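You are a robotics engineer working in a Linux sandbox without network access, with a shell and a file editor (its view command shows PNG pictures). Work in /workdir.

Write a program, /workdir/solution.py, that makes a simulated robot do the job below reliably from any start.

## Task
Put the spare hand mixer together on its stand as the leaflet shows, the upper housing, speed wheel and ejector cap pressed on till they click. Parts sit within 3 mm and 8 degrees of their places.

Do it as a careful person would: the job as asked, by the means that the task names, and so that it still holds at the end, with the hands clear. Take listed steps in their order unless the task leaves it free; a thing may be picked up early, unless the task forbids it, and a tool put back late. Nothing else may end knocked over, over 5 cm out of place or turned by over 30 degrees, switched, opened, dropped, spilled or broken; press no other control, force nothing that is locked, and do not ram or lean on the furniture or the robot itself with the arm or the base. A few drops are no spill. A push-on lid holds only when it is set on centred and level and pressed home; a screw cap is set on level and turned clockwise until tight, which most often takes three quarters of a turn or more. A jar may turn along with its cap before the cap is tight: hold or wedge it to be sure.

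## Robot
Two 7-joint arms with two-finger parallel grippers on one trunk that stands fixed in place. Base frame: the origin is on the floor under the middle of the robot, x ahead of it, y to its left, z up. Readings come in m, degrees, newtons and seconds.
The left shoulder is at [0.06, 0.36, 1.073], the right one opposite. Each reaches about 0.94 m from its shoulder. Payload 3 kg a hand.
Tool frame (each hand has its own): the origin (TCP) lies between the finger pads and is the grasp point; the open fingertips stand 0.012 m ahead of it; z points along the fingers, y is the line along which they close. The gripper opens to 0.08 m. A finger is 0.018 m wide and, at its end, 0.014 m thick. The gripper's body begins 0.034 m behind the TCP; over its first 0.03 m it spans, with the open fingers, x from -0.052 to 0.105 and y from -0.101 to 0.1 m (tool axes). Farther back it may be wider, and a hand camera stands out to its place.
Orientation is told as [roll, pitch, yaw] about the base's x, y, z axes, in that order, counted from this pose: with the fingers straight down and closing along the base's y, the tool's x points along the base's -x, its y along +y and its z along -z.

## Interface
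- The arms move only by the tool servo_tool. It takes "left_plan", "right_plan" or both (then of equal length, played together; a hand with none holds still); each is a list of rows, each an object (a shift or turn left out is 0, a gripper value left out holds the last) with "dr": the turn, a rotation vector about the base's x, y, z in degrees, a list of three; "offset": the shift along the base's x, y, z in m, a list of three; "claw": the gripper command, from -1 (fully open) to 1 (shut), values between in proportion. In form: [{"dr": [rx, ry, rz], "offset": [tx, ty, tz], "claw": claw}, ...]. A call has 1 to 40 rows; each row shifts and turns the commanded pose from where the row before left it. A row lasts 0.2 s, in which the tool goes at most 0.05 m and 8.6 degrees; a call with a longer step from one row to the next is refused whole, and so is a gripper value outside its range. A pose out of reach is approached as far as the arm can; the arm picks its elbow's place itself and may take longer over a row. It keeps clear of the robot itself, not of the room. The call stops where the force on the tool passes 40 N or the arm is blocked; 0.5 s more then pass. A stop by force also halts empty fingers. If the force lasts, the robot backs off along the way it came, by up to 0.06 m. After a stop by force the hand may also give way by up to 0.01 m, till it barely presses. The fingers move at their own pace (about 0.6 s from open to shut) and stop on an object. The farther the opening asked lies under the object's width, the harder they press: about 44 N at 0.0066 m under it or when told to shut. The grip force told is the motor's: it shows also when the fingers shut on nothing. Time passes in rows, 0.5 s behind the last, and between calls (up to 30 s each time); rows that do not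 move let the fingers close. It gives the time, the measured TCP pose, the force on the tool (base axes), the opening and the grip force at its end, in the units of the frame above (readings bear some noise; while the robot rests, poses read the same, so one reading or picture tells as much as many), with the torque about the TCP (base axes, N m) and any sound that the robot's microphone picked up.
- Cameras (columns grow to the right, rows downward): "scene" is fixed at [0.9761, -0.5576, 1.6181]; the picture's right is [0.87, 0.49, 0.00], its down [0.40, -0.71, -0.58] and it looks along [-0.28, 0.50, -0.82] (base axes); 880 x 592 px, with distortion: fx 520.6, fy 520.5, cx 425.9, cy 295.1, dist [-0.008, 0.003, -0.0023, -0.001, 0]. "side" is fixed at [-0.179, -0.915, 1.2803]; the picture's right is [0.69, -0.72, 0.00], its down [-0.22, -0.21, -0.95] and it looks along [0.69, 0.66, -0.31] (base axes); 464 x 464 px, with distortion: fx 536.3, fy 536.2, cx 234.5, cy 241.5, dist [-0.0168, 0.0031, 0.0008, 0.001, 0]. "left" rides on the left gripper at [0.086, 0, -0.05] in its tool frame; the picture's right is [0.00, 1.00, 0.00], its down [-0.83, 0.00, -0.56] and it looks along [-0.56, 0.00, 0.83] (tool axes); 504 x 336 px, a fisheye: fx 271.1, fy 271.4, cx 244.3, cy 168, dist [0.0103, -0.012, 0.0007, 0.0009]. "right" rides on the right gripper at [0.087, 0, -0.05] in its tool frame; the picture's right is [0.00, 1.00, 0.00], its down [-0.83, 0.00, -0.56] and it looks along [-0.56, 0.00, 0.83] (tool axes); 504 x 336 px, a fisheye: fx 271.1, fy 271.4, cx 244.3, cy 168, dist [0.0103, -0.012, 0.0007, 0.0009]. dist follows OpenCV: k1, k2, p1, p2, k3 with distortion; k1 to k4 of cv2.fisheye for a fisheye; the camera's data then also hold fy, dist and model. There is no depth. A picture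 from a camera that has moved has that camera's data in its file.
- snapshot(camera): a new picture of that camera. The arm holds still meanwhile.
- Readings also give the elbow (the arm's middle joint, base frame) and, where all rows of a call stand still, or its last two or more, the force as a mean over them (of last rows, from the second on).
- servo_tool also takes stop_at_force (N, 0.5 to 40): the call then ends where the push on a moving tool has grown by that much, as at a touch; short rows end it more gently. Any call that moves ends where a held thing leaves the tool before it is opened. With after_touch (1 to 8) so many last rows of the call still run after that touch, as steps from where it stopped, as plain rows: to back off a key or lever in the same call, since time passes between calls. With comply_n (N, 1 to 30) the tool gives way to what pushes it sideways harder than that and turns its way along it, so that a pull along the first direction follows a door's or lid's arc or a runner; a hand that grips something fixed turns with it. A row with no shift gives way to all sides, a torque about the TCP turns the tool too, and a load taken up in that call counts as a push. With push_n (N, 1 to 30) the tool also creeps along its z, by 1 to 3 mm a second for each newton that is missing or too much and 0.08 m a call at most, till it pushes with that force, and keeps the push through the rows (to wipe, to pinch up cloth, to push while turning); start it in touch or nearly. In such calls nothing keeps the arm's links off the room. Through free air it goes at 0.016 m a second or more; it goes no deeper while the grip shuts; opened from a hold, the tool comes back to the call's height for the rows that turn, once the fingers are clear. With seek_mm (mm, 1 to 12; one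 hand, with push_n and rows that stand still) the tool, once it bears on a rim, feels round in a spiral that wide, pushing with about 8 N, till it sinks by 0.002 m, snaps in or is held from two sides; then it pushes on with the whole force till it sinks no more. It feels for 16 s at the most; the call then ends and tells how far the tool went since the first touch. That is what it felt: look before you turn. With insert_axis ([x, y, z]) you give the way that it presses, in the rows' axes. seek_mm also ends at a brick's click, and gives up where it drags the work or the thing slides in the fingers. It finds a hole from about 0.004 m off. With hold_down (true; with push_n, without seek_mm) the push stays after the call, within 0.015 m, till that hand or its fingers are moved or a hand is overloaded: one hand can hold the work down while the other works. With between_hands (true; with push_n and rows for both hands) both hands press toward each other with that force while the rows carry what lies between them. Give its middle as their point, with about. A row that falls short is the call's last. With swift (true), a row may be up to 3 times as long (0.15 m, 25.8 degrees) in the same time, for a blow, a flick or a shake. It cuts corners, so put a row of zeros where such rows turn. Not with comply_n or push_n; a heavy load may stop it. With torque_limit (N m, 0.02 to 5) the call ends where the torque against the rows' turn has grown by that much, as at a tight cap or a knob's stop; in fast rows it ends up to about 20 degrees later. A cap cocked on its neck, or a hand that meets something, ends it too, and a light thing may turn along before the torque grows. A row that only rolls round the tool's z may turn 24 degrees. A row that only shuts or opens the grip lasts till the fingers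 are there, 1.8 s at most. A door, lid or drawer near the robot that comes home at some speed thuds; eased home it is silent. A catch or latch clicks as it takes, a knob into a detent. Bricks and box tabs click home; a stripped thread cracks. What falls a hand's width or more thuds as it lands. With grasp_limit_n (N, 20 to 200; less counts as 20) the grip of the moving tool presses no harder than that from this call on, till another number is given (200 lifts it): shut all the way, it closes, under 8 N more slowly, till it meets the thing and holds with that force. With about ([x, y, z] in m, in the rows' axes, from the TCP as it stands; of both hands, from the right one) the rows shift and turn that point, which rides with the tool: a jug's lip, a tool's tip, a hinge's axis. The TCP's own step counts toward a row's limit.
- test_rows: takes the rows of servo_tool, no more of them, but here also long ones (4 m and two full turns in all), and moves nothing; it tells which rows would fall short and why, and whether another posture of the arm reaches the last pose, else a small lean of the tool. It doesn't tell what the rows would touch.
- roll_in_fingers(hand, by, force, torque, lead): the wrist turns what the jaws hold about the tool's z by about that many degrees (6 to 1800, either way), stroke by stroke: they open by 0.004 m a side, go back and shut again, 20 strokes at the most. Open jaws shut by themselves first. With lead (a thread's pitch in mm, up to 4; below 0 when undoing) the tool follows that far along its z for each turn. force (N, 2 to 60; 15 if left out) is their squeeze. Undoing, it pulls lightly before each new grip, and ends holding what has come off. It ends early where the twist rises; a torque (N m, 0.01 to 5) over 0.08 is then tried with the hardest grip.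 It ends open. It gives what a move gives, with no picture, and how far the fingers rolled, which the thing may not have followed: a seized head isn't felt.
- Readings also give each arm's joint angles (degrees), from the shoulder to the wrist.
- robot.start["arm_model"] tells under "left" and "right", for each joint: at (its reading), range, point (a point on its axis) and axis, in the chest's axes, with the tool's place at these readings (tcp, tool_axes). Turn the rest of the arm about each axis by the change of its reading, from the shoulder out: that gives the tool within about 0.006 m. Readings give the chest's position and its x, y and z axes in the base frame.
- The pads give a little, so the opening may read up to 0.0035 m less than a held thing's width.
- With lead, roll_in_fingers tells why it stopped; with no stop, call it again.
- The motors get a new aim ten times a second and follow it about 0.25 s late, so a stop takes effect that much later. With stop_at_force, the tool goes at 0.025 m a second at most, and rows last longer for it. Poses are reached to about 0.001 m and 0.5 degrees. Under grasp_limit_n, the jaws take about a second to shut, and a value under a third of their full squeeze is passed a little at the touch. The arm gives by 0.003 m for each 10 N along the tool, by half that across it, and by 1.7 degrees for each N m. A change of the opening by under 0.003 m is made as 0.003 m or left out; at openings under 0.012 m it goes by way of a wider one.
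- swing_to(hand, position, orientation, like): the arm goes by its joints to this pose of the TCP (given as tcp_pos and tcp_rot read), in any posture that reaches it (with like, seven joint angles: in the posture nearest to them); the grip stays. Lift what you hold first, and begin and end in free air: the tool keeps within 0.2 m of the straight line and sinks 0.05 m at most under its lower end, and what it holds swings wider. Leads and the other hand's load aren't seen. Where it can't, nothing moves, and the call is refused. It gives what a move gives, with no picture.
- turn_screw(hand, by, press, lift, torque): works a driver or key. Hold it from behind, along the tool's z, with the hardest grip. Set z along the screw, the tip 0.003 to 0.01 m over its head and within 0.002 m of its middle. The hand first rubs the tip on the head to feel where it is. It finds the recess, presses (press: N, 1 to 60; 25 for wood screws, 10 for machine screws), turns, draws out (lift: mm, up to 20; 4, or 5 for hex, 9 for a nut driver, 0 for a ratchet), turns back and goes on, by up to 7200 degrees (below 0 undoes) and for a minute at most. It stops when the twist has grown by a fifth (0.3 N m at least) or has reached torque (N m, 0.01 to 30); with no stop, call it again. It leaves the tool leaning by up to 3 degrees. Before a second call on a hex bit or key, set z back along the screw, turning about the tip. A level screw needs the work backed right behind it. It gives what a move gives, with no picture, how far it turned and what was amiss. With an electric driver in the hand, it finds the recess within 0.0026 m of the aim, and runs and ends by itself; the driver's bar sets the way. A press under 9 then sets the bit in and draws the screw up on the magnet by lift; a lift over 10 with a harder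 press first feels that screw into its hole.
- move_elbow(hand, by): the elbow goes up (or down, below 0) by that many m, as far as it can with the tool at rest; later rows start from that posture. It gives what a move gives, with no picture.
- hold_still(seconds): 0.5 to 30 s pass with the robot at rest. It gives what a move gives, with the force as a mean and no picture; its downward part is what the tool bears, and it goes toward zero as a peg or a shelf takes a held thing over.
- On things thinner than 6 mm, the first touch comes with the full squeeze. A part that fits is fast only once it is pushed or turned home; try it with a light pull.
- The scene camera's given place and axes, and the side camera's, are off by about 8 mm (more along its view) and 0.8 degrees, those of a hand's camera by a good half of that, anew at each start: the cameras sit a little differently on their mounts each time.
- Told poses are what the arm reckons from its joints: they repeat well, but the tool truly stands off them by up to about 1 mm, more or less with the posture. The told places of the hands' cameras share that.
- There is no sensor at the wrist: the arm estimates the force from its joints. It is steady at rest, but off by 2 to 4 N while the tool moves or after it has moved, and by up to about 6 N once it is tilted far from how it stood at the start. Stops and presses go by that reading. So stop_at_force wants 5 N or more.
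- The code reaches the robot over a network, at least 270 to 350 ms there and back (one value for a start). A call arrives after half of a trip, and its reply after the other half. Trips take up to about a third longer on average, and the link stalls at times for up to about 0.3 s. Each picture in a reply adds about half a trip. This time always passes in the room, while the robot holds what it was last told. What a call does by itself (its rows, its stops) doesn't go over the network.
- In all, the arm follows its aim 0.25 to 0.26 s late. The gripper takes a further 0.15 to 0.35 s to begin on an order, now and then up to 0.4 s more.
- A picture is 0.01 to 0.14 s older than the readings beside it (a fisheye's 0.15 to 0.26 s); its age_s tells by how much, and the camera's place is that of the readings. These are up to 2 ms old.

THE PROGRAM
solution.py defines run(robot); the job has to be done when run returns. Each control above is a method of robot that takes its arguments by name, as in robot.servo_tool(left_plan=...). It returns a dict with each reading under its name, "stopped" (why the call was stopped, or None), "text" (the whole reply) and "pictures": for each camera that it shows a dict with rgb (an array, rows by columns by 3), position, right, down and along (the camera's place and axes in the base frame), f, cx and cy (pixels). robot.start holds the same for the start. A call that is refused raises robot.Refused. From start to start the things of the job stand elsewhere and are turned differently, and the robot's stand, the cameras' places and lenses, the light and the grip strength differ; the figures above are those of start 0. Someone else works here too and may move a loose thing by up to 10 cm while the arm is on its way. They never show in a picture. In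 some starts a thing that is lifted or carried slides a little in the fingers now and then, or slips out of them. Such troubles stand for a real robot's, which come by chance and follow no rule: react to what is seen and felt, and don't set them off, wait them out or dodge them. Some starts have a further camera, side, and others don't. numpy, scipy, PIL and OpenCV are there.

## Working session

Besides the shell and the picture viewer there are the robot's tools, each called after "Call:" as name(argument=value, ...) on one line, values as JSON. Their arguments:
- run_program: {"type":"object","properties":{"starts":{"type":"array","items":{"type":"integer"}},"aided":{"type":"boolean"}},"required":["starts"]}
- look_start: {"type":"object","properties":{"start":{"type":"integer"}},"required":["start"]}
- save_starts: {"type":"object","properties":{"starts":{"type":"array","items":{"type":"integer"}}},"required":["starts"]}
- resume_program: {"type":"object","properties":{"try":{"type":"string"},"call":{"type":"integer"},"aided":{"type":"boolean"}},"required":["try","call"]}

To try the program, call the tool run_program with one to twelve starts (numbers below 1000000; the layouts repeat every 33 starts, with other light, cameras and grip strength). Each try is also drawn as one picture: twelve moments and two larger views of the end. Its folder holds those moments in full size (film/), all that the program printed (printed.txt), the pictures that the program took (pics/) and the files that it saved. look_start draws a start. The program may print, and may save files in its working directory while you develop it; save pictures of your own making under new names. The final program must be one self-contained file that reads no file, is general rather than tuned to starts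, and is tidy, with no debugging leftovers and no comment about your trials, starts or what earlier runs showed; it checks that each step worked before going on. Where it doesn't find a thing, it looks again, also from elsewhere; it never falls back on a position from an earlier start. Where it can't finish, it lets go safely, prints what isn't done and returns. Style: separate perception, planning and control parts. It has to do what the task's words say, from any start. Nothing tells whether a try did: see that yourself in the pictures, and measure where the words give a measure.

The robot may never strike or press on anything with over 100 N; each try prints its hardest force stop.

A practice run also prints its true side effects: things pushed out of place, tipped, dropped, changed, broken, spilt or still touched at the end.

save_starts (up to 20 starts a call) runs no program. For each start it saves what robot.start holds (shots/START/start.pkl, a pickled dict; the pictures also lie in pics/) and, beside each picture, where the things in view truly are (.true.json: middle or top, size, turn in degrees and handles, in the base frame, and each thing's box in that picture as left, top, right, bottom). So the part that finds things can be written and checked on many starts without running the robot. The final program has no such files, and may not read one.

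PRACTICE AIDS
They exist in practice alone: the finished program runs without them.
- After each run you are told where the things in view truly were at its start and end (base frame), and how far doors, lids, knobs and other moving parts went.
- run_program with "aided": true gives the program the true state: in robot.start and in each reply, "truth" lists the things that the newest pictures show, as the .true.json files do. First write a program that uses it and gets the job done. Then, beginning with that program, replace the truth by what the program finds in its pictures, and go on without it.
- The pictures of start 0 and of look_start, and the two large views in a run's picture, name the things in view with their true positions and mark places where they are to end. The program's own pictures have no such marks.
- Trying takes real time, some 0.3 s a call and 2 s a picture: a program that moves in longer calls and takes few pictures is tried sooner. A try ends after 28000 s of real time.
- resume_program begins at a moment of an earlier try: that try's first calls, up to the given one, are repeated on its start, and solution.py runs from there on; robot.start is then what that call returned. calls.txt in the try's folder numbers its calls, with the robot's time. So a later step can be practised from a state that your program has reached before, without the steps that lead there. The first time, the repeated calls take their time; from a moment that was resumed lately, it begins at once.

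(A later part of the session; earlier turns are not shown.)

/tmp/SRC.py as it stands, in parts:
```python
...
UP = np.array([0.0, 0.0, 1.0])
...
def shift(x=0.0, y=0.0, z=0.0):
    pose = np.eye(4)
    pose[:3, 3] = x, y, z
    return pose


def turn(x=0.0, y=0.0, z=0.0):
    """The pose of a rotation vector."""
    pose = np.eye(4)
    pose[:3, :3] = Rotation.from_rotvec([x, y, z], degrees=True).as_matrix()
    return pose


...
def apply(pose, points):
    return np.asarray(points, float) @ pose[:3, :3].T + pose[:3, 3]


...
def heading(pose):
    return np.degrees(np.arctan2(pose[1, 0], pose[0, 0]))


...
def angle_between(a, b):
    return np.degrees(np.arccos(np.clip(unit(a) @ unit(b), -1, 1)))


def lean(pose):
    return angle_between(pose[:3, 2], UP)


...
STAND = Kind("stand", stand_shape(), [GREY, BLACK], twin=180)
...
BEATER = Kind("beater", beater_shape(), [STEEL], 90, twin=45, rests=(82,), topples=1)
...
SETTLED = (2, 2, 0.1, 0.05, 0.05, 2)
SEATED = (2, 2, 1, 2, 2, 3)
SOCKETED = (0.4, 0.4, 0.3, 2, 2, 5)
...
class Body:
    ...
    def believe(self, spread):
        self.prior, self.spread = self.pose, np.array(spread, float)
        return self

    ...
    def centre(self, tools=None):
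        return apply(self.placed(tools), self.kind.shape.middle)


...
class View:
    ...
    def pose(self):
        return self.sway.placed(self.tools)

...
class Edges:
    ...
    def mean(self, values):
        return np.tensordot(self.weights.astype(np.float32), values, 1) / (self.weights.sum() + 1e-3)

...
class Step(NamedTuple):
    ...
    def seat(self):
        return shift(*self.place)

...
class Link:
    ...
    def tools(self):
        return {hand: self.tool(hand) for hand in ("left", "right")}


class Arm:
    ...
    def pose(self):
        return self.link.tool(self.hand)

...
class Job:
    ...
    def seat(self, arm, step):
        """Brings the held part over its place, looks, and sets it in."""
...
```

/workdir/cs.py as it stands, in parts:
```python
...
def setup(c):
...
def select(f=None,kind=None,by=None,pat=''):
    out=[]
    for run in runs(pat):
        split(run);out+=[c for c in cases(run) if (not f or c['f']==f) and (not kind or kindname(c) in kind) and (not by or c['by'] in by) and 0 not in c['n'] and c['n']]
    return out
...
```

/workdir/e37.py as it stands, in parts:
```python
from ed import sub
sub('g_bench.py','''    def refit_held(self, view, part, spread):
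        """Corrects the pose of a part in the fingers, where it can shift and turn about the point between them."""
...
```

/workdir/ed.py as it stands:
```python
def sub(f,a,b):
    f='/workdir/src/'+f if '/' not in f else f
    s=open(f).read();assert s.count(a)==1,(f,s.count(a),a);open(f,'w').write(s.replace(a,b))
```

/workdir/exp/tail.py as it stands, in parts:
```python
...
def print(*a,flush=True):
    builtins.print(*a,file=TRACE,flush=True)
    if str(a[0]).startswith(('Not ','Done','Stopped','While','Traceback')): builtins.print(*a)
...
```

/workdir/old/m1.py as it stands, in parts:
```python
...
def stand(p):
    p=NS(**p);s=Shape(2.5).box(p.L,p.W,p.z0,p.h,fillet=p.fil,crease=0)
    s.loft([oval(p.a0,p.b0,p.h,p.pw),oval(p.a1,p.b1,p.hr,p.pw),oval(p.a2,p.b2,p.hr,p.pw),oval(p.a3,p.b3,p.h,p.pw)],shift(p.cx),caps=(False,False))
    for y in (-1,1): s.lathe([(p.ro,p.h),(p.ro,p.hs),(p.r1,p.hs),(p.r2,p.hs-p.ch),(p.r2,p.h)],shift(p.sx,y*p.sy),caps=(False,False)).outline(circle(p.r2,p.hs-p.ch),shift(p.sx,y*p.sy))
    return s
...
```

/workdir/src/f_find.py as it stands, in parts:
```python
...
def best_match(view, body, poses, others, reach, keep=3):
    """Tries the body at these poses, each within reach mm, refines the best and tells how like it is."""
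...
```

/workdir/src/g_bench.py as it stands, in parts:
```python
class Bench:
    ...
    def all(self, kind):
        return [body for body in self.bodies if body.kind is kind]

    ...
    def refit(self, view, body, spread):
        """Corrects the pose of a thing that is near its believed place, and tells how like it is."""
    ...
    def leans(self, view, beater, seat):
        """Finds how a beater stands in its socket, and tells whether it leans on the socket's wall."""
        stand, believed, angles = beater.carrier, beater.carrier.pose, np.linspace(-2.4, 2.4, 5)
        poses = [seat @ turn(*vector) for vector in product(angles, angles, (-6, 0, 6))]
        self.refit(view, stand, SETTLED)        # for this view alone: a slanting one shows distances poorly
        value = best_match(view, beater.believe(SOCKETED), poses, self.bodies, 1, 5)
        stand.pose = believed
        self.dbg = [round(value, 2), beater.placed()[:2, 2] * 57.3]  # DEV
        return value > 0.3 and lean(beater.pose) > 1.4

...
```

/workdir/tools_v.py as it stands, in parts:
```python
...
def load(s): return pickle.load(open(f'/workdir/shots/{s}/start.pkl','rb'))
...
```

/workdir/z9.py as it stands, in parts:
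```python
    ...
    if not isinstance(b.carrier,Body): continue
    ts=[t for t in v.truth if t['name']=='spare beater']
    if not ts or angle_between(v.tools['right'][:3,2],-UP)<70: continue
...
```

```bash
cd /workdir; export OMP_NUM_THREADS=1 OPENBLAS_NUM_THREADS=1; cat > z10.py <<'E'
from cs import *
import sys
C=[]
for pat in ('025_','026_','027_','028_','030_'): C+=select('refit',['beater'],['confirm'],pat)
for pat in ('035_','036_'): C+=select('refit',['stand'],['leans'],pat)
seen=set();S=[]
for c in C:
    if (c['run'],c['n'][0]) in seen: continue
    seen.add((c['run'],c['n'][0]))
    bench,V,A=setup(c);v=V[0];st=bench.all(STAND)[0]
    ts=[t for t in v.truth if t['name']=='spare beater'];B=[b for b in bench.all(BEATER) if b.carrier is st]
    if not ts or not B or angle_between(v.tools['right'][:3,2],-UP)<70: continue
    T=v.tools['right'];b=min(B,key=lambda b:np.linalg.norm(np.cross(b.centre()-T[:3,3],T[:3,2])))
    t=min(ts,key=lambda t:np.linalg.norm(1000*np.array(t['centre'])-b.centre()))
    S.append((c,bench.bodies.index(b),t))
pickle.dump(S,open('/tmp/lean.pkl','wb'));print(len(S))
E
python z10.py; cat > z11.py <<'E'
from cs import *
S=pickle.load(open('/tmp/lean.pkl','rb'));R={}
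angles=np.linspace(-2.4,2.4,5)
for c,i,t in S:
    bench,V,A=setup(c);v=V[0];st=bench.all(STAND)[0];b=bench.bodies[i];seat=shift(102,28*np.sign(b.pose[1,3]),20)@turn(z=heading(b.pose));s0=st.pose
    poses=[seat@turn(*vec) for vec in product(angles,angles,(-6,0,6))]
    for name,sp in (('flat',SETTLED),('tilt',(2,2,1,1,1,2))):
        st.pose=s0;bench.refit(v,st,sp)
        val=best_match(v,b.believe(SOCKETED),poses,bench.bodies,1,5)
        off=lambda:(apply(b.pose,[0,0,106])-seat[:3,3])[:2]
        R.setdefault(name,[]).append((t['tilt'],lean(b.pose),np.linalg.norm(off()),val,*off()))
        p=b.pose;mv=[turn(x,y) for x,y in product((-1,0,1),repeat=2)]
        val=best_match(v,b,[p@m for m in mv],bench.bodies,1,9)
        R.setdefault(name+'2',[]).append((t['tilt'],lean(b.pose),np.linalg.norm(off()),val,*off()))
pickle.dump(R,open('/tmp/leanR.pkl','wb'))
for n,r in R.items():
    r=np.array(r);u,l=r[r[:,0]==0],r[r[:,0]>=2];print(n,len(u),len(l),'val',r[:,3].mean().round(3))
    for k in(1,2): print('   upright top',np.sort(u[:,k])[-5:].round(1),'leaning low',np.sort(l[:,k])[:7].round(1))
    print('   mean upright off',u[:,4:].mean(0),u[:,4:].std(0))
E
time python z11.py
```

```text
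96
flat 44 50 val 0.593
   upright top [1.1 1.2 1.2 1.4 1.5] leaning low [1.3 1.4 1.5 1.6 1.7 1.7 1.7]
   upright top [1.9 2.  2.1 2.2 2.7] leaning low [2.  2.4 2.8 2.9 2.9 3.1 3.2]
   mean upright off [-0.22  0.22] [0.9  0.82]
flat2 44 50 val 0.622
   upright top [1.1 1.2 1.3 1.3 1.5] leaning low [1.3 1.3 1.3 1.4 1.5 1.5 1.8]
   upright top [1.8 1.9 2.1 2.3 2.6] leaning low [2.  2.4 2.5 2.7 2.7 3.  3. ]
   mean upright off [-0.45  0.15] [0.85 0.76]
tilt 44 50 val 0.646
   upright top [0.6 0.6 0.6 0.6 0.7] leaning low [1.1 1.3 1.4 1.5 1.5 1.6 1.6]
   upright top [1.3 1.3 1.4 1.5 1.5] leaning low [2.2 2.8 2.8 2.8 2.8 3.1 3.1]
   mean upright off [-0.36  0.52] [0.44 0.34]
tilt2 44 50 val 0.66
   upright top [0.5 0.5 0.5 0.6 0.6] leaning low [1.5 1.5 1.5 1.6 1.7 1.7 1.7]
   upright top [1.2 1.3 1.4 1.5 1.5] leaning low [2.7 2.8 3.  3.2 3.2 3.3 3.3]
   mean upright off [-0.28  0.51] [0.42 0.34]
real	5m18.410s
user	5m17.633s
sys	0m0.684s
```

```bash
cd /workdir; export OMP_NUM_THREADS=1 OPENBLAS_NUM_THREADS=1; python - <<'E'
from ed import sub
sub('g_bench.py','''        self.refit(view, stand, SETTLED)        # for this view alone: a slanting one shows distances poorly
        value = best_match(view, beater.believe(SOCKETED), poses, self.bodies, 1, 5)
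        stand.pose = believed
''','''        self.refit(view, stand, SEATED)         # for this view alone, to take up the camera's own errors
        best_match(view, beater.believe(SOCKETED), poses, self.bodies, 1, 5)
        poses = [beater.pose @ turn(*vector) for vector in product((-1, 0, 1), repeat=2)]
        value = best_match(view, beater, poses, self.bodies, 1, len(poses))
        stand.pose = believed
''')
sub('g_bench.py','lean(beater.pose) > 1.4','lean(beater.pose) > 1.1')
E
cat > z12.py <<'E'
from cs import *
S=pickle.load(open('/tmp/lean.pkl','rb'));R=[]
for c,i,t in S:
    bench,V,A=setup(c);v=V[0];st=bench.all(STAND)[0];b=bench.bodies[i];seat=shift(102,28*np.sign(b.pose[1,3]),20)@turn(z=heading(b.pose))
    r=bench.leans(v,b,seat);R.append((t['tilt'],lean(b.pose),r,bench.dbg[0]))
r=np.array(R);u,l=r[r[:,0]==0],r[r[:,0]>=2];print(np.sort(u[:,1])[-5:],np.sort(l[:,1])[:6],r[r[:,0]==1],r[:,3].min())
E
time python z12.py; sed -n '/def leans/,/def refit_held/p' src/g_bench.py
```

```text
[0.54 0.56 0.56 0.65 0.85] [1.48 1.48 1.54 1.58 1.63 1.67] [[1.   1.24 1.   0.73]
 [1.   1.51 1.   0.64]] 0.53
    def leans(self, view, beater, seat):
        """Finds how a beater stands in its socket, and tells whether it leans on the socket's wall."""
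        stand, believed, angles = beater.carrier, beater.carrier.pose, np.linspace(-2.4, 2.4, 5)
        poses = [seat @ turn(*vector) for vector in product(angles, angles, (-6, 0, 6))]
        self.refit(view, stand, SEATED)         # for this view alone, to take up the camera's own errors
        best_match(view, beater.believe(SOCKETED), poses, self.bodies, 1, 5)
        poses = [beater.pose @ turn(*vector) for vector in product((-1, 0, 1), repeat=2)]
        value = best_match(view, beater, poses, self.bodies, 1, len(poses))
        stand.pose = believed
        self.dbg = [round(value, 2), beater.placed()[:2, 2] * 57.3]  # DEV
        return value > 0.3 and lean(beater.pose) > 1.1

    def refit_held(self, view, part, spread, rolls=(0,)):
real	3m44.848s
user	3m43.690s
sys	0m1.036s
```

```bash
cd /workdir; ./fin; python lint.py solution.py; awk 'length>120' solution.py | head; grep -nE "DEV|trace\(|dbg|truth" solution.py | head; wc -l solution.py; cp solution.py old/final37.py; cp -r src old/v37
```

```text
put_down unused local {'ghost'}
2367 solution.py
```

Call:
run_program(starts=[433,434,435,436,437,438,439,440,441,442,443,444])

```text
start 433: the program ran to its end; ended at 942 s after 340 calls; force stops 0; side effects: none; picture: runs/037_start433/film.png
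truly, at the start (base frame, m): lower mixer housing middle [0.632, 0.156, 0.757], turned -80.0 degrees; worm wheel middle [0.811, 0.272, 0.77], turned -92.0 degrees; brush holder middle [0.623, -0.286, 0.758], turned -74.0 degrees; spare beater middle [0.89, 0.315, 0.819], turned -92.0 degrees; worm wheel middle [0.809, 0.212, 0.77], turned -92.0 degrees; brush holder middle [0.731, -0.355, 0.758], turned -102.0 degrees; spare beater middle [0.887, 0.235, 0.819], turned -92.0 degrees; mixer motor middle [0.597, -0.038, 0.758], turned -100.0 degrees; speed switch middle [0.685, -0.453, 0.759], turned -123.0 degrees; ejector yoke middle [0.628, -0.146, 0.752], turned -91.0 degrees; ejector spring middle [0.813, 0.327, 0.756], turned -92.0 degrees; upper mixer housing middle [0.819, -0.409, 0.791], turned -74.0 degrees; speed wheel middle [0.599, -0.216, 0.747], turned -125.0 degrees; ejector cap middle [0.719, -0.404, 0.749], turned -106.0 degrees; drying board middle [0.85, 0.246, 0.756], turned -92.0 degrees; mixer stand middle [0.764, -0.106, 0.763], turned -90.0 degrees
truly, at the end (base frame, m): lower mixer housing middle [0.765, -0.089, 0.777], turned -90.0 degrees; worm wheel middle [0.747, -0.039, 0.788], turned -106.0 degrees; brush holder middle [0.784, -0.122, 0.782], turned -90.0 degrees; spare beater middle [0.792, -0.208, 0.831], turned -179.0 degrees; worm wheel middle [0.782, -0.039, 0.788], turned -119.0 degrees; brush holder middle [0.745, -0.122, 0.782], turned -90.0 degrees; spare beater middle [0.736, -0.208, 0.831], turned 180.0 degrees; mixer motor middle [0.765, -0.086, 0.782], turned -90.0 degrees; speed switch middle [0.765, -0.163, 0.783], turned -90.0 degrees; ejector yoke middle [0.764, -0.039, 0.81], turned -90.0 degrees; ejector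 spring middle [0.763, -0.039, 0.815], turned -140.0 degrees; upper mixer housing middle [0.765, -0.089, 0.84], turned -90.0 degrees; speed wheel middle [0.765, -0.069, 0.889], turned -31.0 degrees; ejector cap middle [0.764, -0.033, 0.891], turned 51.0 degrees
Done: the mixer is assembled.

start 434: the program ran to its end; ended at 1002 s after 362 calls; force stops 0; side effects: none; picture: runs/037_start434/film.png
truly, at the start (base frame, m): lower mixer housing middle [0.614, 0.129, 0.757], turned -93.0 degrees; worm wheel middle [0.785, 0.236, 0.77], turned -70.0 degrees; brush holder middle [0.639, -0.291, 0.758], turned -56.0 degrees; spare beater middle [0.842, 0.305, 0.819], turned -70.0 degrees; worm wheel middle [0.806, 0.18, 0.77], turned -70.0 degrees; brush holder middle [0.586, -0.283, 0.758], turned -122.0 degrees; spare beater middle [0.87, 0.23, 0.819], turned -70.0 degrees; mixer motor middle [0.61, -0.119, 0.758], turned -94.0 degrees; speed switch middle [0.662, -0.435, 0.759], turned -89.0 degrees; ejector yoke middle [0.61, -0.237, 0.752], turned -75.0 degrees; ejector spring middle [0.766, 0.288, 0.756], turned -70.0 degrees; upper mixer housing middle [0.884, -0.341, 0.791], turned -85.0 degrees; speed wheel middle [0.666, -0.182, 0.747], turned -54.0 degrees; ejector cap middle [0.749, -0.38, 0.749], turned -55.0 degrees; drying board middle [0.831, 0.226, 0.756], turned -70.0 degrees; mixer stand middle [0.764, -0.106, 0.763], turned -90.0 degrees
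truly, at the end (base frame, m): lower mixer housing middle [0.765, -0.09, 0.777], turned -90.0 degrees; worm wheel middle [0.748, -0.04, 0.788], turned -83.0 degrees; brush holder middle [0.785, -0.123, 0.782], turned -89.0 degrees; spare beater middle [0.792, -0.208, 0.831], turned -91.0 degrees; worm wheel middle [0.783, -0.04, 0.788], turned -89.0 degrees; brush holder middle [0.745, -0.123, 0.782], turned -92.0 degrees; spare beater middle [0.736, -0.208, 0.831], turned -180.0 degrees; mixer motor middle [0.765, -0.087, 0.782], turned -90.0 degrees; speed switch middle [0.765, -0.164, 0.783], turned -91.0 degrees; ejector yoke middle [0.766, -0.041, 0.81], turned -90.0 degrees; ejector spring middle [0.765, -0.041, 0.815], turned -68.0 degrees; upper mixer housing middle [0.765, -0.09, 0.84], turned -90.0 degrees; speed wheel middle [0.765, -0.07, 0.889], turned 13.0 degrees; ejector cap middle [0.765, -0.034, 0.891], turned 108.0 degrees
Done: the mixer is assembled.

start 435: the program ran to its end; ended at 1005 s after 363 calls; force stops 0; side effects: none; picture: runs/037_start435/film.png
truly, at the start (base frame, m): lower mixer housing middle [0.648, 0.217, 0.757], turned -73.0 degrees; worm wheel middle [0.823, 0.248, 0.77], turned -100.0 degrees; brush holder middle [0.633, -0.258, 0.758], turned -104.0 degrees; spare beater middle [0.907, 0.28, 0.819], turned -100.0 degrees; worm wheel middle [0.813, 0.189, 0.77], turned -100.0 degrees; brush holder middle [0.62, -0.29, 0.758], turned -124.0 degrees; spare beater middle [0.893, 0.201, 0.819], turned -100.0 degrees; mixer motor middle [0.65, -0.067, 0.758], turned -78.0 degrees; speed switch middle [0.718, -0.434, 0.759], turned -74.0 degrees; ejector yoke middle [0.628, -0.175, 0.752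], turned -69.0 degrees; ejector spring middle [0.832, 0.302, 0.756], turned -100.0 degrees; upper mixer housing middle [0.811, -0.386, 0.791], turned -87.0 degrees; speed wheel middle [0.661, -0.323, 0.747], turned -109.0 degrees; ejector cap middle [0.73, -0.332, 0.749], turned -120.0 degrees; mixer stand middle [0.764, -0.106, 0.763], turned -90.0 degrees; drying board middle [0.858, 0.217, 0.756], turned -100.0 degrees
truly, at the end (base frame, m): lower mixer housing middle [0.765, -0.089, 0.777], turned -90.0 degrees; worm wheel middle [0.747, -0.039, 0.788], turned -96.0 degrees; brush holder middle [0.785, -0.122, 0.782], turned -90.0 degrees; spare beater middle [0.793, -0.208, 0.831], turned -178.0 degrees; worm wheel middle [0.782, -0.039, 0.788], turned -122.0 degrees; brush holder middle [0.745, -0.123, 0.782], turned -91.0 degrees; spare beater middle [0.736, -0.208, 0.831], turned 180.0 degrees; mixer motor middle [0.765, -0.086, 0.782], turned -90.0 degrees; speed switch middle [0.765, -0.163, 0.783], turned -89.0 degrees; ejector yoke middle [0.764, -0.04, 0.81], turned -90.0 degrees; upper mixer housing middle [0.765, -0.089, 0.84], turned -90.0 degrees; speed wheel middle [0.765, -0.069, 0.889], turned -22.0 degrees; ejector cap middle [0.764, -0.033, 0.891], turned 43.0 degrees
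Setback: the ejector yoke is not where it was.
Done: the mixer is assembled.

start 436: the program ran to its end; ended at 985 s after 369 calls; force stops 0; side effects: none; picture: runs/037_start436/film.png
truly, at the start (base frame, m): lower mixer housing middle [0.658, 0.183, 0.757], turned -82.0 degrees; worm wheel middle [0.78, 0.223, 0.77], turned -99.0 degrees; brush holder middle [0.687, -0.356, 0.758], turned -67.0 degrees; spare beater middle [0.863, 0.255, 0.819], turned -99.0 degrees; worm wheel middle [0.77, 0.164, 0.77], turned -99.0 degrees; brush holder middle [0.604, -0.336, 0.758], turned -88.0 degrees; spare beater middle [0.85, 0.176, 0.819], turned -99.0 degrees; mixer motor middle [0.62, -0.019, 0.758], turned -110.0 degrees; speed switch middle [0.585, -0.389, 0.759], turned -86.0 degrees; ejector yoke middle [0.6, -0.145, 0.752], turned -102.0 degrees; ejector spring middle [0.789, 0.277, 0.756], turned -99.0 degrees; upper mixer housing middle [0.84, -0.422, 0.791], turned -89.0 degrees; speed wheel middle [0.668, -0.256, 0.747], turned -109.0 degrees; ejector cap middle [0.832, -0.295, 0.749], turned -113.0 degrees; drying board middle [0.815, 0.192, 0.756], turned -99.0 degrees; mixer stand middle [0.764, -0.106, 0.763], turned -90.0 degrees
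truly, at the end (base frame, m): lower mixer housing middle [0.765, -0.09, 0.777], turned -90.0 degrees; worm wheel middle [0.748, -0.039, 0.788], turned -99.0 degrees; brush holder middle [0.784, -0.123, 0.782], turned -90.0 degrees; spare beater middle [0.736, -0.208, 0.831], turned -180.0 degrees; worm wheel middle [0.783, -0.039, 0.788], turned -107.0 degrees; brush holder middle [0.745, -0.124, 0.782], turned -90.0 degrees; spare beater middle [0.792, -0.208, 0.831], turned -177.0 degrees; mixer motor middle [0.765, -0.087, 0.782], turned -91.0 degrees; speed switch middle [0.764, -0.163, 0.783], turned -90.0 degrees; ejector yoke middle [0.766, -0.039, 0.81], turned -89.0 degrees; ejector spring middle [0.766, -0.039, 0.815], turned -115.0 degrees; upper mixer housing middle [0.765, -0.09, 0.84], turned -90.0 degrees; speed wheel middle [0.765, -0.07, 0.889], turned -19.0 degrees; ejector cap middle [0.765, -0.034, 0.891], turned -104.0 degrees
Setback: the upper housing has slipped out.
Done: the mixer is assembled.

start 437: the program ran to its end; ended at 989 s after 362 calls; force stops 0; side effects: none; picture: runs/037_start437/film.png
truly, at the start (base frame, m): lower mixer housing middle [0.657, 0.186, 0.757], turned -94.0 degrees; worm wheel middle [0.76, 0.231, 0.77], turned -92.0 degrees; brush holder middle [0.669, -0.315, 0.758], turned -124.0 degrees; spare beater middle [0.839, 0.273, 0.819], turned -92.0 degrees; worm wheel middle [0.758, 0.171, 0.77], turned -92.0 degrees; brush holder middle [0.6, -0.396, 0.758], turned -64.0 degrees; spare beater middle [0.836, 0.193, 0.819], turned -92.0 degrees; mixer motor middle [0.628, -0.109, 0.758], turned -96.0 degrees; speed switch middle [0.639, -0.481, 0.759], turned -114.0 degrees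; ejector yoke middle [0.646, -0.231, 0.752], turned -122.0 degrees; ejector spring middle [0.762, 0.286, 0.756], turned -92.0 degrees; upper mixer housing middle [0.881, -0.367, 0.791], turned -104.0 degrees; speed wheel middle [0.72, -0.327, 0.747], turned -59.0 degrees; ejector cap middle [0.789, -0.269, 0.749], turned -67.0 degrees; mixer stand middle [0.764, -0.106, 0.763], turned -90.0 degrees; drying board middle [0.799, 0.205, 0.756], turned -92.0 degrees
truly, at the end (base frame, m): lower mixer housing middle [0.764, -0.09, 0.777], turned -90.0 degrees; worm wheel middle [0.747, -0.04, 0.788], turned -71.0 degrees; brush holder middle [0.745, -0.124, 0.782], turned -88.0 degrees; spare beater middle [0.737, -0.208, 0.831], turned 179.0 degrees; worm wheel middle [0.782, -0.04, 0.788], turned -118.0 degrees; brush holder middle [0.784, -0.124, 0.782], turned -90.0 degrees; spare beater middle [0.793, -0.208, 0.831], turned -178.0 degrees; mixer motor middle [0.765, -0.087, 0.782], turned -90.0 degrees; speed switch middle [0.765, -0.164, 0.783], turned -90.0 degrees; ejector yoke middle [0.765, -0.04, 0.81], turned -90.0 degrees; ejector spring middle [0.766, -0.04, 0.815], turned -122.0 degrees; upper mixer housing middle [0.764, -0.09, 0.84], turned -90.0 degrees; speed wheel middle [0.764, -0.07, 0.889], turned 8.0 degrees; ejector cap middle [0.764, -0.034, 0.891], turned -82.0 degrees
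Done: the mixer is assembled.

start 438: the program ran to its end; ended at 919 s after 343 calls; force stops 0; side effects: none; picture: runs/037_start438/film.png
truly, at the start (base frame, m): lower mixer housing middle [0.641, 0.209, 0.757], turned -90.0 degrees; worm wheel middle [0.779, 0.197, 0.77], turned -100.0 degrees; brush holder middle [0.678, -0.25, 0.758], turned -101.0 degrees; spare beater middle [0.863, 0.228, 0.819], turned -100.0 degrees; worm wheel middle [0.768, 0.138, 0.77], turned -100.0 degrees; brush holder middle [0.595, -0.341, 0.758], turned -78.0 degrees; spare beater middle [0.849, 0.149, 0.819], turned -100.0 degrees; mixer motor middle [0.62, -0.014, 0.758], turned -90.0 degrees; speed switch middle [0.647, -0.453, 0.759], turned -102.0 degrees; ejector yoke middle [0.656, -0.122, 0.752], turned -114.0 degrees; ejector spring middle [0.788, 0.251, 0.756], turned -100.0 degrees; upper mixer housing middle [0.849, -0.414, 0.791], turned -64.0 degrees; speed wheel middle [0.625, -0.22, 0.747], turned -79.0 degrees; ejector cap middle [0.671, -0.376, 0.749], turned -89.0 degrees; mixer stand middle [0.764, -0.106, 0.763], turned -90.0 degrees; drying board middle [0.814, 0.165, 0.756], turned -100.0 degrees
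truly, at the end (base frame, m): lower mixer housing middle [0.765, -0.089, 0.777], turned -90.0 degrees; worm wheel middle [0.747, -0.039, 0.788], turned -78.0 degrees; brush holder middle [0.784, -0.123, 0.782], turned -90.0 degrees; spare beater middle [0.736, -0.208, 0.831], turned -180.0 degrees; worm wheel middle [0.782, -0.039, 0.788], turned -111.0 degrees; brush holder middle [0.746, -0.123, 0.782], turned -90.0 degrees; spare beater middle [0.792, -0.208, 0.831], turned -180.0 degrees; mixer motor middle [0.765, -0.086, 0.782], turned -90.0 degrees; speed switch middle [0.765, -0.163, 0.783], turned -90.0 degrees; ejector yoke middle [0.764, -0.038, 0.81], turned -90.0 degrees; ejector spring middle [0.764, -0.039, 0.815], turned -100.0 degrees; upper mixer housing middle [0.765, -0.089, 0.84], turned -90.0 degrees; speed wheel middle [0.765, -0.069, 0.889], turned 5.0 degrees; ejector cap middle [0.765, -0.033, 0.891], turned 66.0 degrees
Done: the mixer is assembled.

start 439: the program ran to its end; ended at 922 s after 352 calls; force stops 0; side effects: none; picture: runs/037_start439/film.png
truly, at the start (base frame, m): lower mixer housing middle [0.681, 0.209, 0.757], turned -108.0 degrees; worm wheel middle [0.807, 0.241, 0.77], turned -89.0 degrees; brush holder middle [0.677, -0.193, 0.758], turned -127.0 degrees; spare beater middle [0.883, 0.287, 0.819], turned -89.0 degrees; worm wheel middle [0.809, 0.181, 0.77], turned -89.0 degrees; brush holder middle [0.612, -0.336, 0.758], turned -85.0 degrees; spare beater middle [0.885, 0.207, 0.819], turned -89.0 degrees; mixer motor middle [0.633, -0.097, 0.758], turned -95.0 degrees; speed switch middle [0.6, -0.386, 0.759], turned -59.0 degrees; ejector yoke middle [0.658, -0.255,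 0.752], turned -102.0 degrees; ejector spring middle [0.806, 0.296, 0.756], turned -89.0 degrees; upper mixer housing middle [0.831, -0.424, 0.791], turned -69.0 degrees; speed wheel middle [0.597, -0.29, 0.747], turned -95.0 degrees; ejector cap middle [0.722, -0.416, 0.749], turned -102.0 degrees; mixer stand middle [0.764, -0.106, 0.763], turned -90.0 degrees; drying board middle [0.848, 0.217, 0.756], turned -89.0 degrees
truly, at the end (base frame, m): lower mixer housing middle [0.764, -0.09, 0.777], turned -90.0 degrees; worm wheel middle [0.747, -0.04, 0.788], turned -106.0 degrees; brush holder middle [0.745, -0.124, 0.782], turned -89.0 degrees; spare beater middle [0.737, -0.208, 0.831], turned -180.0 degrees; worm wheel middle [0.782, -0.04, 0.788], turned -80.0 degrees; brush holder middle [0.785, -0.124, 0.782], turned -90.0 degrees; spare beater middle [0.793, -0.208, 0.831], turned -177.0 degrees; mixer motor middle [0.765, -0.087, 0.782], turned -90.0 degrees; speed switch middle [0.765, -0.164, 0.783], turned -89.0 degrees; ejector yoke middle [0.764, -0.04, 0.81], turned -90.0 degrees; upper mixer housing middle [0.764, -0.09, 0.84], turned -90.0 degrees; speed wheel middle [0.764, -0.07, 0.889], turned -4.0 degrees; ejector cap middle [0.764, -0.034, 0.891], turned 72.0 degrees
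Done: the mixer is assembled.

start 440: the program ran to its end; ended at 871 s after 341 calls; force stops 0; side effects: none; picture: runs/037_start440/film.png
truly, at the start (base frame, m): lower mixer housing middle [0.67, 0.17, 0.757], turned -117.0 degrees; worm wheel middle [0.825, 0.212, 0.77], turned -98.0 degrees; brush holder middle [0.603, -0.316, 0.758], turned -112.0 degrees; spare beater middle [0.908, 0.245, 0.819], turned -98.0 degrees; worm wheel middle [0.817, 0.152, 0.77], turned -98.0 degrees; brush holder middle [0.641, -0.382, 0.758], turned -96.0 degrees; spare beater middle [0.897, 0.166, 0.819], turned -98.0 degrees; mixer motor middle [0.652, -0.036, 0.758], turned -105.0 degrees; speed switch middle [0.631, -0.477, 0.759], turned -94.0 degrees; ejector yoke middle [0.624, -0.276, 0.752], turned -86.0 degrees; ejector spring middle [0.833, 0.266, 0.756], turned -98.0 degrees; upper mixer housing middle [0.849, -0.353, 0.791], turned -117.0 degrees; speed wheel middle [0.628, -0.198, 0.747], turned -126.0 degrees; ejector cap middle [0.719, -0.397, 0.749], turned -127.0 degrees; drying board middle [0.861, 0.181, 0.756], turned -98.0 degrees; mixer stand middle [0.764, -0.106, 0.763], turned -90.0 degrees
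truly, at the end (base frame, m): lower mixer housing middle [0.765, -0.09, 0.777], turned -90.0 degrees; worm wheel middle [0.748, -0.04, 0.788], turned -102.0 degrees; brush holder middle [0.745, -0.123, 0.782], turned -91.0 degrees; spare beater middle [0.737, -0.208, 0.831], turned 180.0 degrees; worm wheel middle [0.783, -0.04, 0.788], turned -52.0 degrees; brush holder middle [0.784, -0.123, 0.782], turned -90.0 degrees; spare beater middle [0.792, -0.208, 0.831], turned -179.0 degrees; mixer motor middle [0.765, -0.086, 0.782], turned -90.0 degrees; speed switch middle [0.765, -0.164, 0.783], turned -90.0 degrees; ejector yoke middle [0.766, -0.039, 0.81], turned -90.0 degrees; ejector spring middle [0.766, -0.04, 0.815], turned -133.0 degrees; upper mixer housing middle [0.765, -0.09, 0.84], turned -90.0 degrees; speed wheel middle [0.765, -0.07, 0.889], turned -29.0 degrees; ejector cap middle [0.765, -0.034, 0.891], turned 42.0 degrees
Done: the mixer is assembled.

start 441: the program ran to its end; ended at 951 s after 364 calls; force stops 0; side effects: none; picture: runs/037_start441/film.png
truly, at the start (base frame, m): lower mixer housing middle [0.62, 0.163, 0.757], turned -101.0 degrees; worm wheel middle [0.794, 0.178, 0.77], turned -82.0 degrees; brush holder middle [0.567, -0.203, 0.758], turned -90.0 degrees; spare beater middle [0.865, 0.233, 0.819], turned -82.0 degrees; worm wheel middle [0.802, 0.119, 0.77], turned -82.0 degrees; brush holder middle [0.667, -0.306, 0.758], turned -120.0 degrees; spare beater middle [0.875, 0.154, 0.819], turned -82.0 degrees; mixer motor middle [0.603, -0.075, 0.758], turned -90.0 degrees; speed switch middle [0.623, -0.327, 0.759], turned -121.0 degrees; ejector yoke middle [0.664, -0.257, 0.752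], turned -109.0 degrees; ejector spring middle [0.787, 0.233, 0.756], turned -82.0 degrees; upper mixer housing middle [0.825, -0.407, 0.791], turned -75.0 degrees; speed wheel middle [0.716, -0.308, 0.747], turned -76.0 degrees; ejector cap middle [0.693, -0.442, 0.749], turned -76.0 degrees; drying board middle [0.837, 0.159, 0.756], turned -82.0 degrees; mixer stand middle [0.764, -0.106, 0.763], turned -90.0 degrees
truly, at the end (base frame, m): lower mixer housing middle [0.764, -0.089, 0.777], turned -90.0 degrees; worm wheel middle [0.747, -0.039, 0.788], turned -80.0 degrees; brush holder middle [0.745, -0.123, 0.782], turned -91.0 degrees; spare beater middle [0.792, -0.208, 0.831], turned -180.0 degrees; worm wheel middle [0.782, -0.039, 0.788], turned -71.0 degrees; brush holder middle [0.784, -0.123, 0.782], turned -90.0 degrees; spare beater middle [0.736, -0.21, 0.831], turned 178.0 degrees; mixer motor middle [0.765, -0.086, 0.782], turned -89.0 degrees; speed switch middle [0.765, -0.163, 0.783], turned -89.0 degrees; ejector yoke middle [0.764, -0.038, 0.81], turned -90.0 degrees; upper mixer housing middle [0.764, -0.089, 0.84], turned -89.0 degrees; speed wheel middle [0.764, -0.069, 0.889], turned -14.0 degrees; ejector cap middle [0.764, -0.033, 0.891], turned 95.0 degrees
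Done: the mixer is assembled.

start 442: the program ran to its end; ended at 948 s after 351 calls; force stops 0; side effects: none; picture: runs/037_start442/film.png
truly, at the start (base frame, m): lower mixer housing middle [0.656, 0.22, 0.757], turned -108.0 degrees; worm wheel middle [0.808, 0.26, 0.77], turned -95.0 degrees; brush holder middle [0.671, -0.28, 0.758], turned -87.0 degrees; spare beater middle [0.889, 0.299, 0.819], turned -95.0 degrees; worm wheel middle [0.803, 0.201, 0.77], turned -95.0 degrees; brush holder middle [0.721, -0.352, 0.758], turned -59.0 degrees; spare beater middle [0.882, 0.219, 0.819], turned -95.0 degrees; mixer motor middle [0.615, -0.049, 0.758], turned -75.0 degrees; speed switch middle [0.632, -0.464, 0.759], turned -59.0 degrees; ejector yoke middle [0.618, -0.264, 0.752], turned -69.0 degrees; ejector spring middle [0.813, 0.315, 0.756], turned -95.0 degrees; upper mixer housing middle [0.795, -0.346, 0.791], turned -91.0 degrees; speed wheel middle [0.637, -0.326, 0.747], turned -89.0 degrees; ejector cap middle [0.713, -0.427, 0.749], turned -104.0 degrees; mixer stand middle [0.764, -0.106, 0.763], turned -90.0 degrees
truly, at the end (base frame, m): lower mixer housing middle [0.764, -0.09, 0.777], turned -90.0 degrees; worm wheel middle [0.747, -0.04, 0.788], turned -96.0 degrees; brush holder middle [0.784, -0.124, 0.782], turned -89.0 degrees; spare beater middle [0.793, -0.208, 0.831], turned -176.0 degrees; worm wheel middle [0.782, -0.04, 0.788], turned -120.0 degrees; brush holder middle [0.745, -0.124, 0.782], turned -89.0 degrees; spare beater middle [0.737, -0.208, 0.831], turned -180.0 degrees; mixer motor middle [0.765, -0.087, 0.782], turned -90.0 degrees; speed switch middle [0.765, -0.164, 0.783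], turned -90.0 degrees; ejector yoke middle [0.764, -0.04, 0.81], turned -89.0 degrees; ejector spring middle [0.764, -0.04, 0.815], turned -128.0 degrees; upper mixer housing middle [0.764, -0.09, 0.84], turned -90.0 degrees; speed wheel middle [0.764, -0.07, 0.889], turned 1.0 degrees; ejector cap middle [0.764, -0.034, 0.891], turned 61.0 degrees
Done: the mixer is assembled.

start 443: the program ran to its end; ended at 2157 s after 546 calls; force stops 0; side effects: none; picture: runs/037_start443/film.png
truly, at the start (base frame, m): lower mixer housing middle [0.658, 0.221, 0.757], turned -91.0 degrees; worm wheel middle [0.806, 0.204, 0.77], turned -80.0 degrees; brush holder middle [0.644, -0.263, 0.758], turned -110.0 degrees; spare beater middle [0.874, 0.261, 0.819], turned -80.0 degrees; worm wheel middle [0.817, 0.144, 0.77], turned -80.0 degrees; brush holder middle [0.64, -0.39, 0.758], turned -55.0 degrees; spare beater middle [0.889, 0.183, 0.819], turned -80.0 degrees; mixer motor middle [0.643, -0.005, 0.758], turned -99.0 degrees; speed switch middle [0.65, -0.441, 0.759], turned -106.0 degrees; ejector yoke middle [0.639, -0.198, 0.752], turned -100.0 degrees; ejector spring middle [0.797, 0.258, 0.756], turned -80.0 degrees; upper mixer housing middle [0.841, -0.389, 0.791], turned -99.0 degrees; speed wheel middle [0.748, -0.305, 0.747], turned -92.0 degrees; ejector cap middle [0.748, -0.442, 0.749], turned -119.0 degrees; mixer stand middle [0.764, -0.106, 0.763], turned -90.0 degrees; drying board middle [0.85, 0.186, 0.756], turned -80.0 degrees
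truly, at the end (base frame, m): lower mixer housing middle [0.765, -0.09, 0.777], turned -90.0 degrees; worm wheel middle [0.747, -0.04, 0.788], turned -77.0 degrees; brush holder middle [0.745, -0.123, 0.782], turned -90.0 degrees; spare beater middle [0.792, -0.208, 0.831], turned -178.0 degrees; worm wheel middle [0.782, -0.04, 0.788], turned -91.0 degrees; brush holder middle [0.785, -0.123, 0.782], turned -90.0 degrees; spare beater middle [0.736, -0.208, 0.831], turned -89.0 degrees; mixer motor middle [0.765, -0.086, 0.782], turned -90.0 degrees; speed switch middle [0.765, -0.164, 0.783], turned -89.0 degrees; ejector yoke middle [0.764, -0.041, 0.81], turned -90.0 degrees; upper mixer housing middle [0.765, -0.09, 0.84], turned -90.0 degrees; speed wheel middle [0.765, -0.07, 0.889], turned -51.0 degrees; ejector cap middle [0.765, -0.034, 0.891], turned 47.0 degrees
Setback: the lower housing is not where it was.
Setback: the beater has slipped out.
Setback: no hand could take the beater where it was.
Setback: no hand could take the beater where it was.
Setback: no hand could take the beater where it was.
Done: the mixer is assembled.

start 444: the program ran to its end; ended at 907 s after 340 calls; force stops 0; side effects: none; picture: runs/037_start444/film.png
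truly, at the start (base frame, m): lower mixer housing middle [0.691, 0.219, 0.757], turned -88.0 degrees; worm wheel middle [0.799, 0.213, 0.77], turned -77.0 degrees; brush holder middle [0.581, -0.319, 0.758], turned -82.0 degrees; spare beater middle [0.865, 0.274, 0.819], turned -77.0 degrees; worm wheel middle [0.812, 0.154, 0.77], turned -77.0 degrees; brush holder middle [0.575, -0.384, 0.758], turned -73.0 degrees; spare beater middle [0.882, 0.195, 0.819], turned -77.0 degrees; mixer motor middle [0.652, -0.024, 0.758], turned -81.0 degrees; speed switch middle [0.689, -0.482, 0.759], turned -54.0 degrees; ejector yoke middle [0.644, -0.19, 0.752], turned -54.0 degrees; ejector spring middle [0.787, 0.267, 0.756], turned -77.0 degrees; upper mixer housing middle [0.827, -0.408, 0.791], turned -91.0 degrees; speed wheel middle [0.689, -0.344, 0.747], turned -97.0 degrees; ejector cap middle [0.723, -0.414, 0.749], turned -107.0 degrees; mixer stand middle [0.764, -0.106, 0.763], turned -90.0 degrees; drying board middle [0.844, 0.197, 0.756], turned -77.0 degrees
truly, at the end (base frame, m): lower mixer housing middle [0.763, -0.09, 0.777], turned -90.0 degrees; worm wheel middle [0.746, -0.039, 0.788], turned -86.0 degrees; brush holder middle [0.783, -0.123, 0.782], turned -90.0 degrees; spare beater middle [0.793, -0.208, 0.831], turned -180.0 degrees; worm wheel middle [0.781, -0.04, 0.788], turned -75.0 degrees; brush holder middle [0.744, -0.123, 0.782], turned -90.0 degrees; spare beater middle [0.736, -0.208, 0.831], turned -180.0 degrees; mixer motor middle [0.764, -0.087, 0.782], turned -90.0 degrees; speed switch middle [0.764, -0.163, 0.783], turned -90.0 degrees; ejector yoke middle [0.763, -0.039, 0.81], turned -90.0 degrees; upper mixer housing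 middle [0.763, -0.09, 0.84], turned -90.0 degrees; speed wheel middle [0.763, -0.07, 0.889], turned -9.0 degrees; ejector cap middle [0.763, -0.034, 0.891], turned 66.0 degrees
Done: the mixer is assembled.
```

```bash
cd /workdir; export OMP_NUM_THREADS=1 OPENBLAS_NUM_THREADS=1; cat springs.py | head -30; python springs.py 037
```

```text
import sys,glob,json,numpy as np,cv2
from PIL import Image
def proj(j,p):
    R=np.array([j['right'],j['down'],j['along']]);l=R@(np.array(p)/1000-j['position']);r=np.hypot(*l[:2]);a=np.arctan2(r,l[2])
    return l[:2]/r*a*j['f']+[j['cx'],j['cy']],np.linalg.norm(l)*1000
def crop(f,j,p,r,k):
    (x,y),d=proj(j,p);R=int(r*j['f']/d);x,y=int(x),int(y)
    if not(20<x<484 and 20<y<316): return None,d
    im=np.pad(np.array(Image.open(f).convert('RGB')),((300,300),(300,300),(0,0)))[y+300-R:y+300+R,x+300-R:x+300+R]
    return cv2.resize(im,(k,k),interpolation=cv2.INTER_CUBIC),d
if __name__=='__main__':
  tiles=[]
  for run in sorted(glob.glob(f'runs/{sys.argv[1]}_start*')):
    last=None
    for f in sorted(glob.glob(run+'/pics/*t.png'),key=lambda f:int(f.split('/')[-1].split('_')[0])):
        j=json.load(open(f[:-3]+'json'));im,d=crop(f,j,(765,-39,812),32,210)
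        if im is None or not 150<d<200: continue
        a=im.astype(float)+4;blue=(np.log(a[...,2]/a[...,0])>.6)&(np.log(a[...,2]/a[...,1])>.25)
        if blue[50:160,50:160].mean()>.12: last=im,f
    im=np.clip(255*(last[0]/255.)**.7,0,255).astype(np.uint8)[::-1,::-1].copy();cv2.putText(im,run[-3:]+':'+last[1].split('/')[-1][:3],(2,14),0,.5,(255,255,0),1);tiles.append(im)
  tiles+=[tiles[0]*0]*(-len(tiles)%6)
  Image.fromarray(np.vstack([np.hstack(tiles[i:i+6]) for i in range(0,len(tiles),6)])).save('view/a.png')
```

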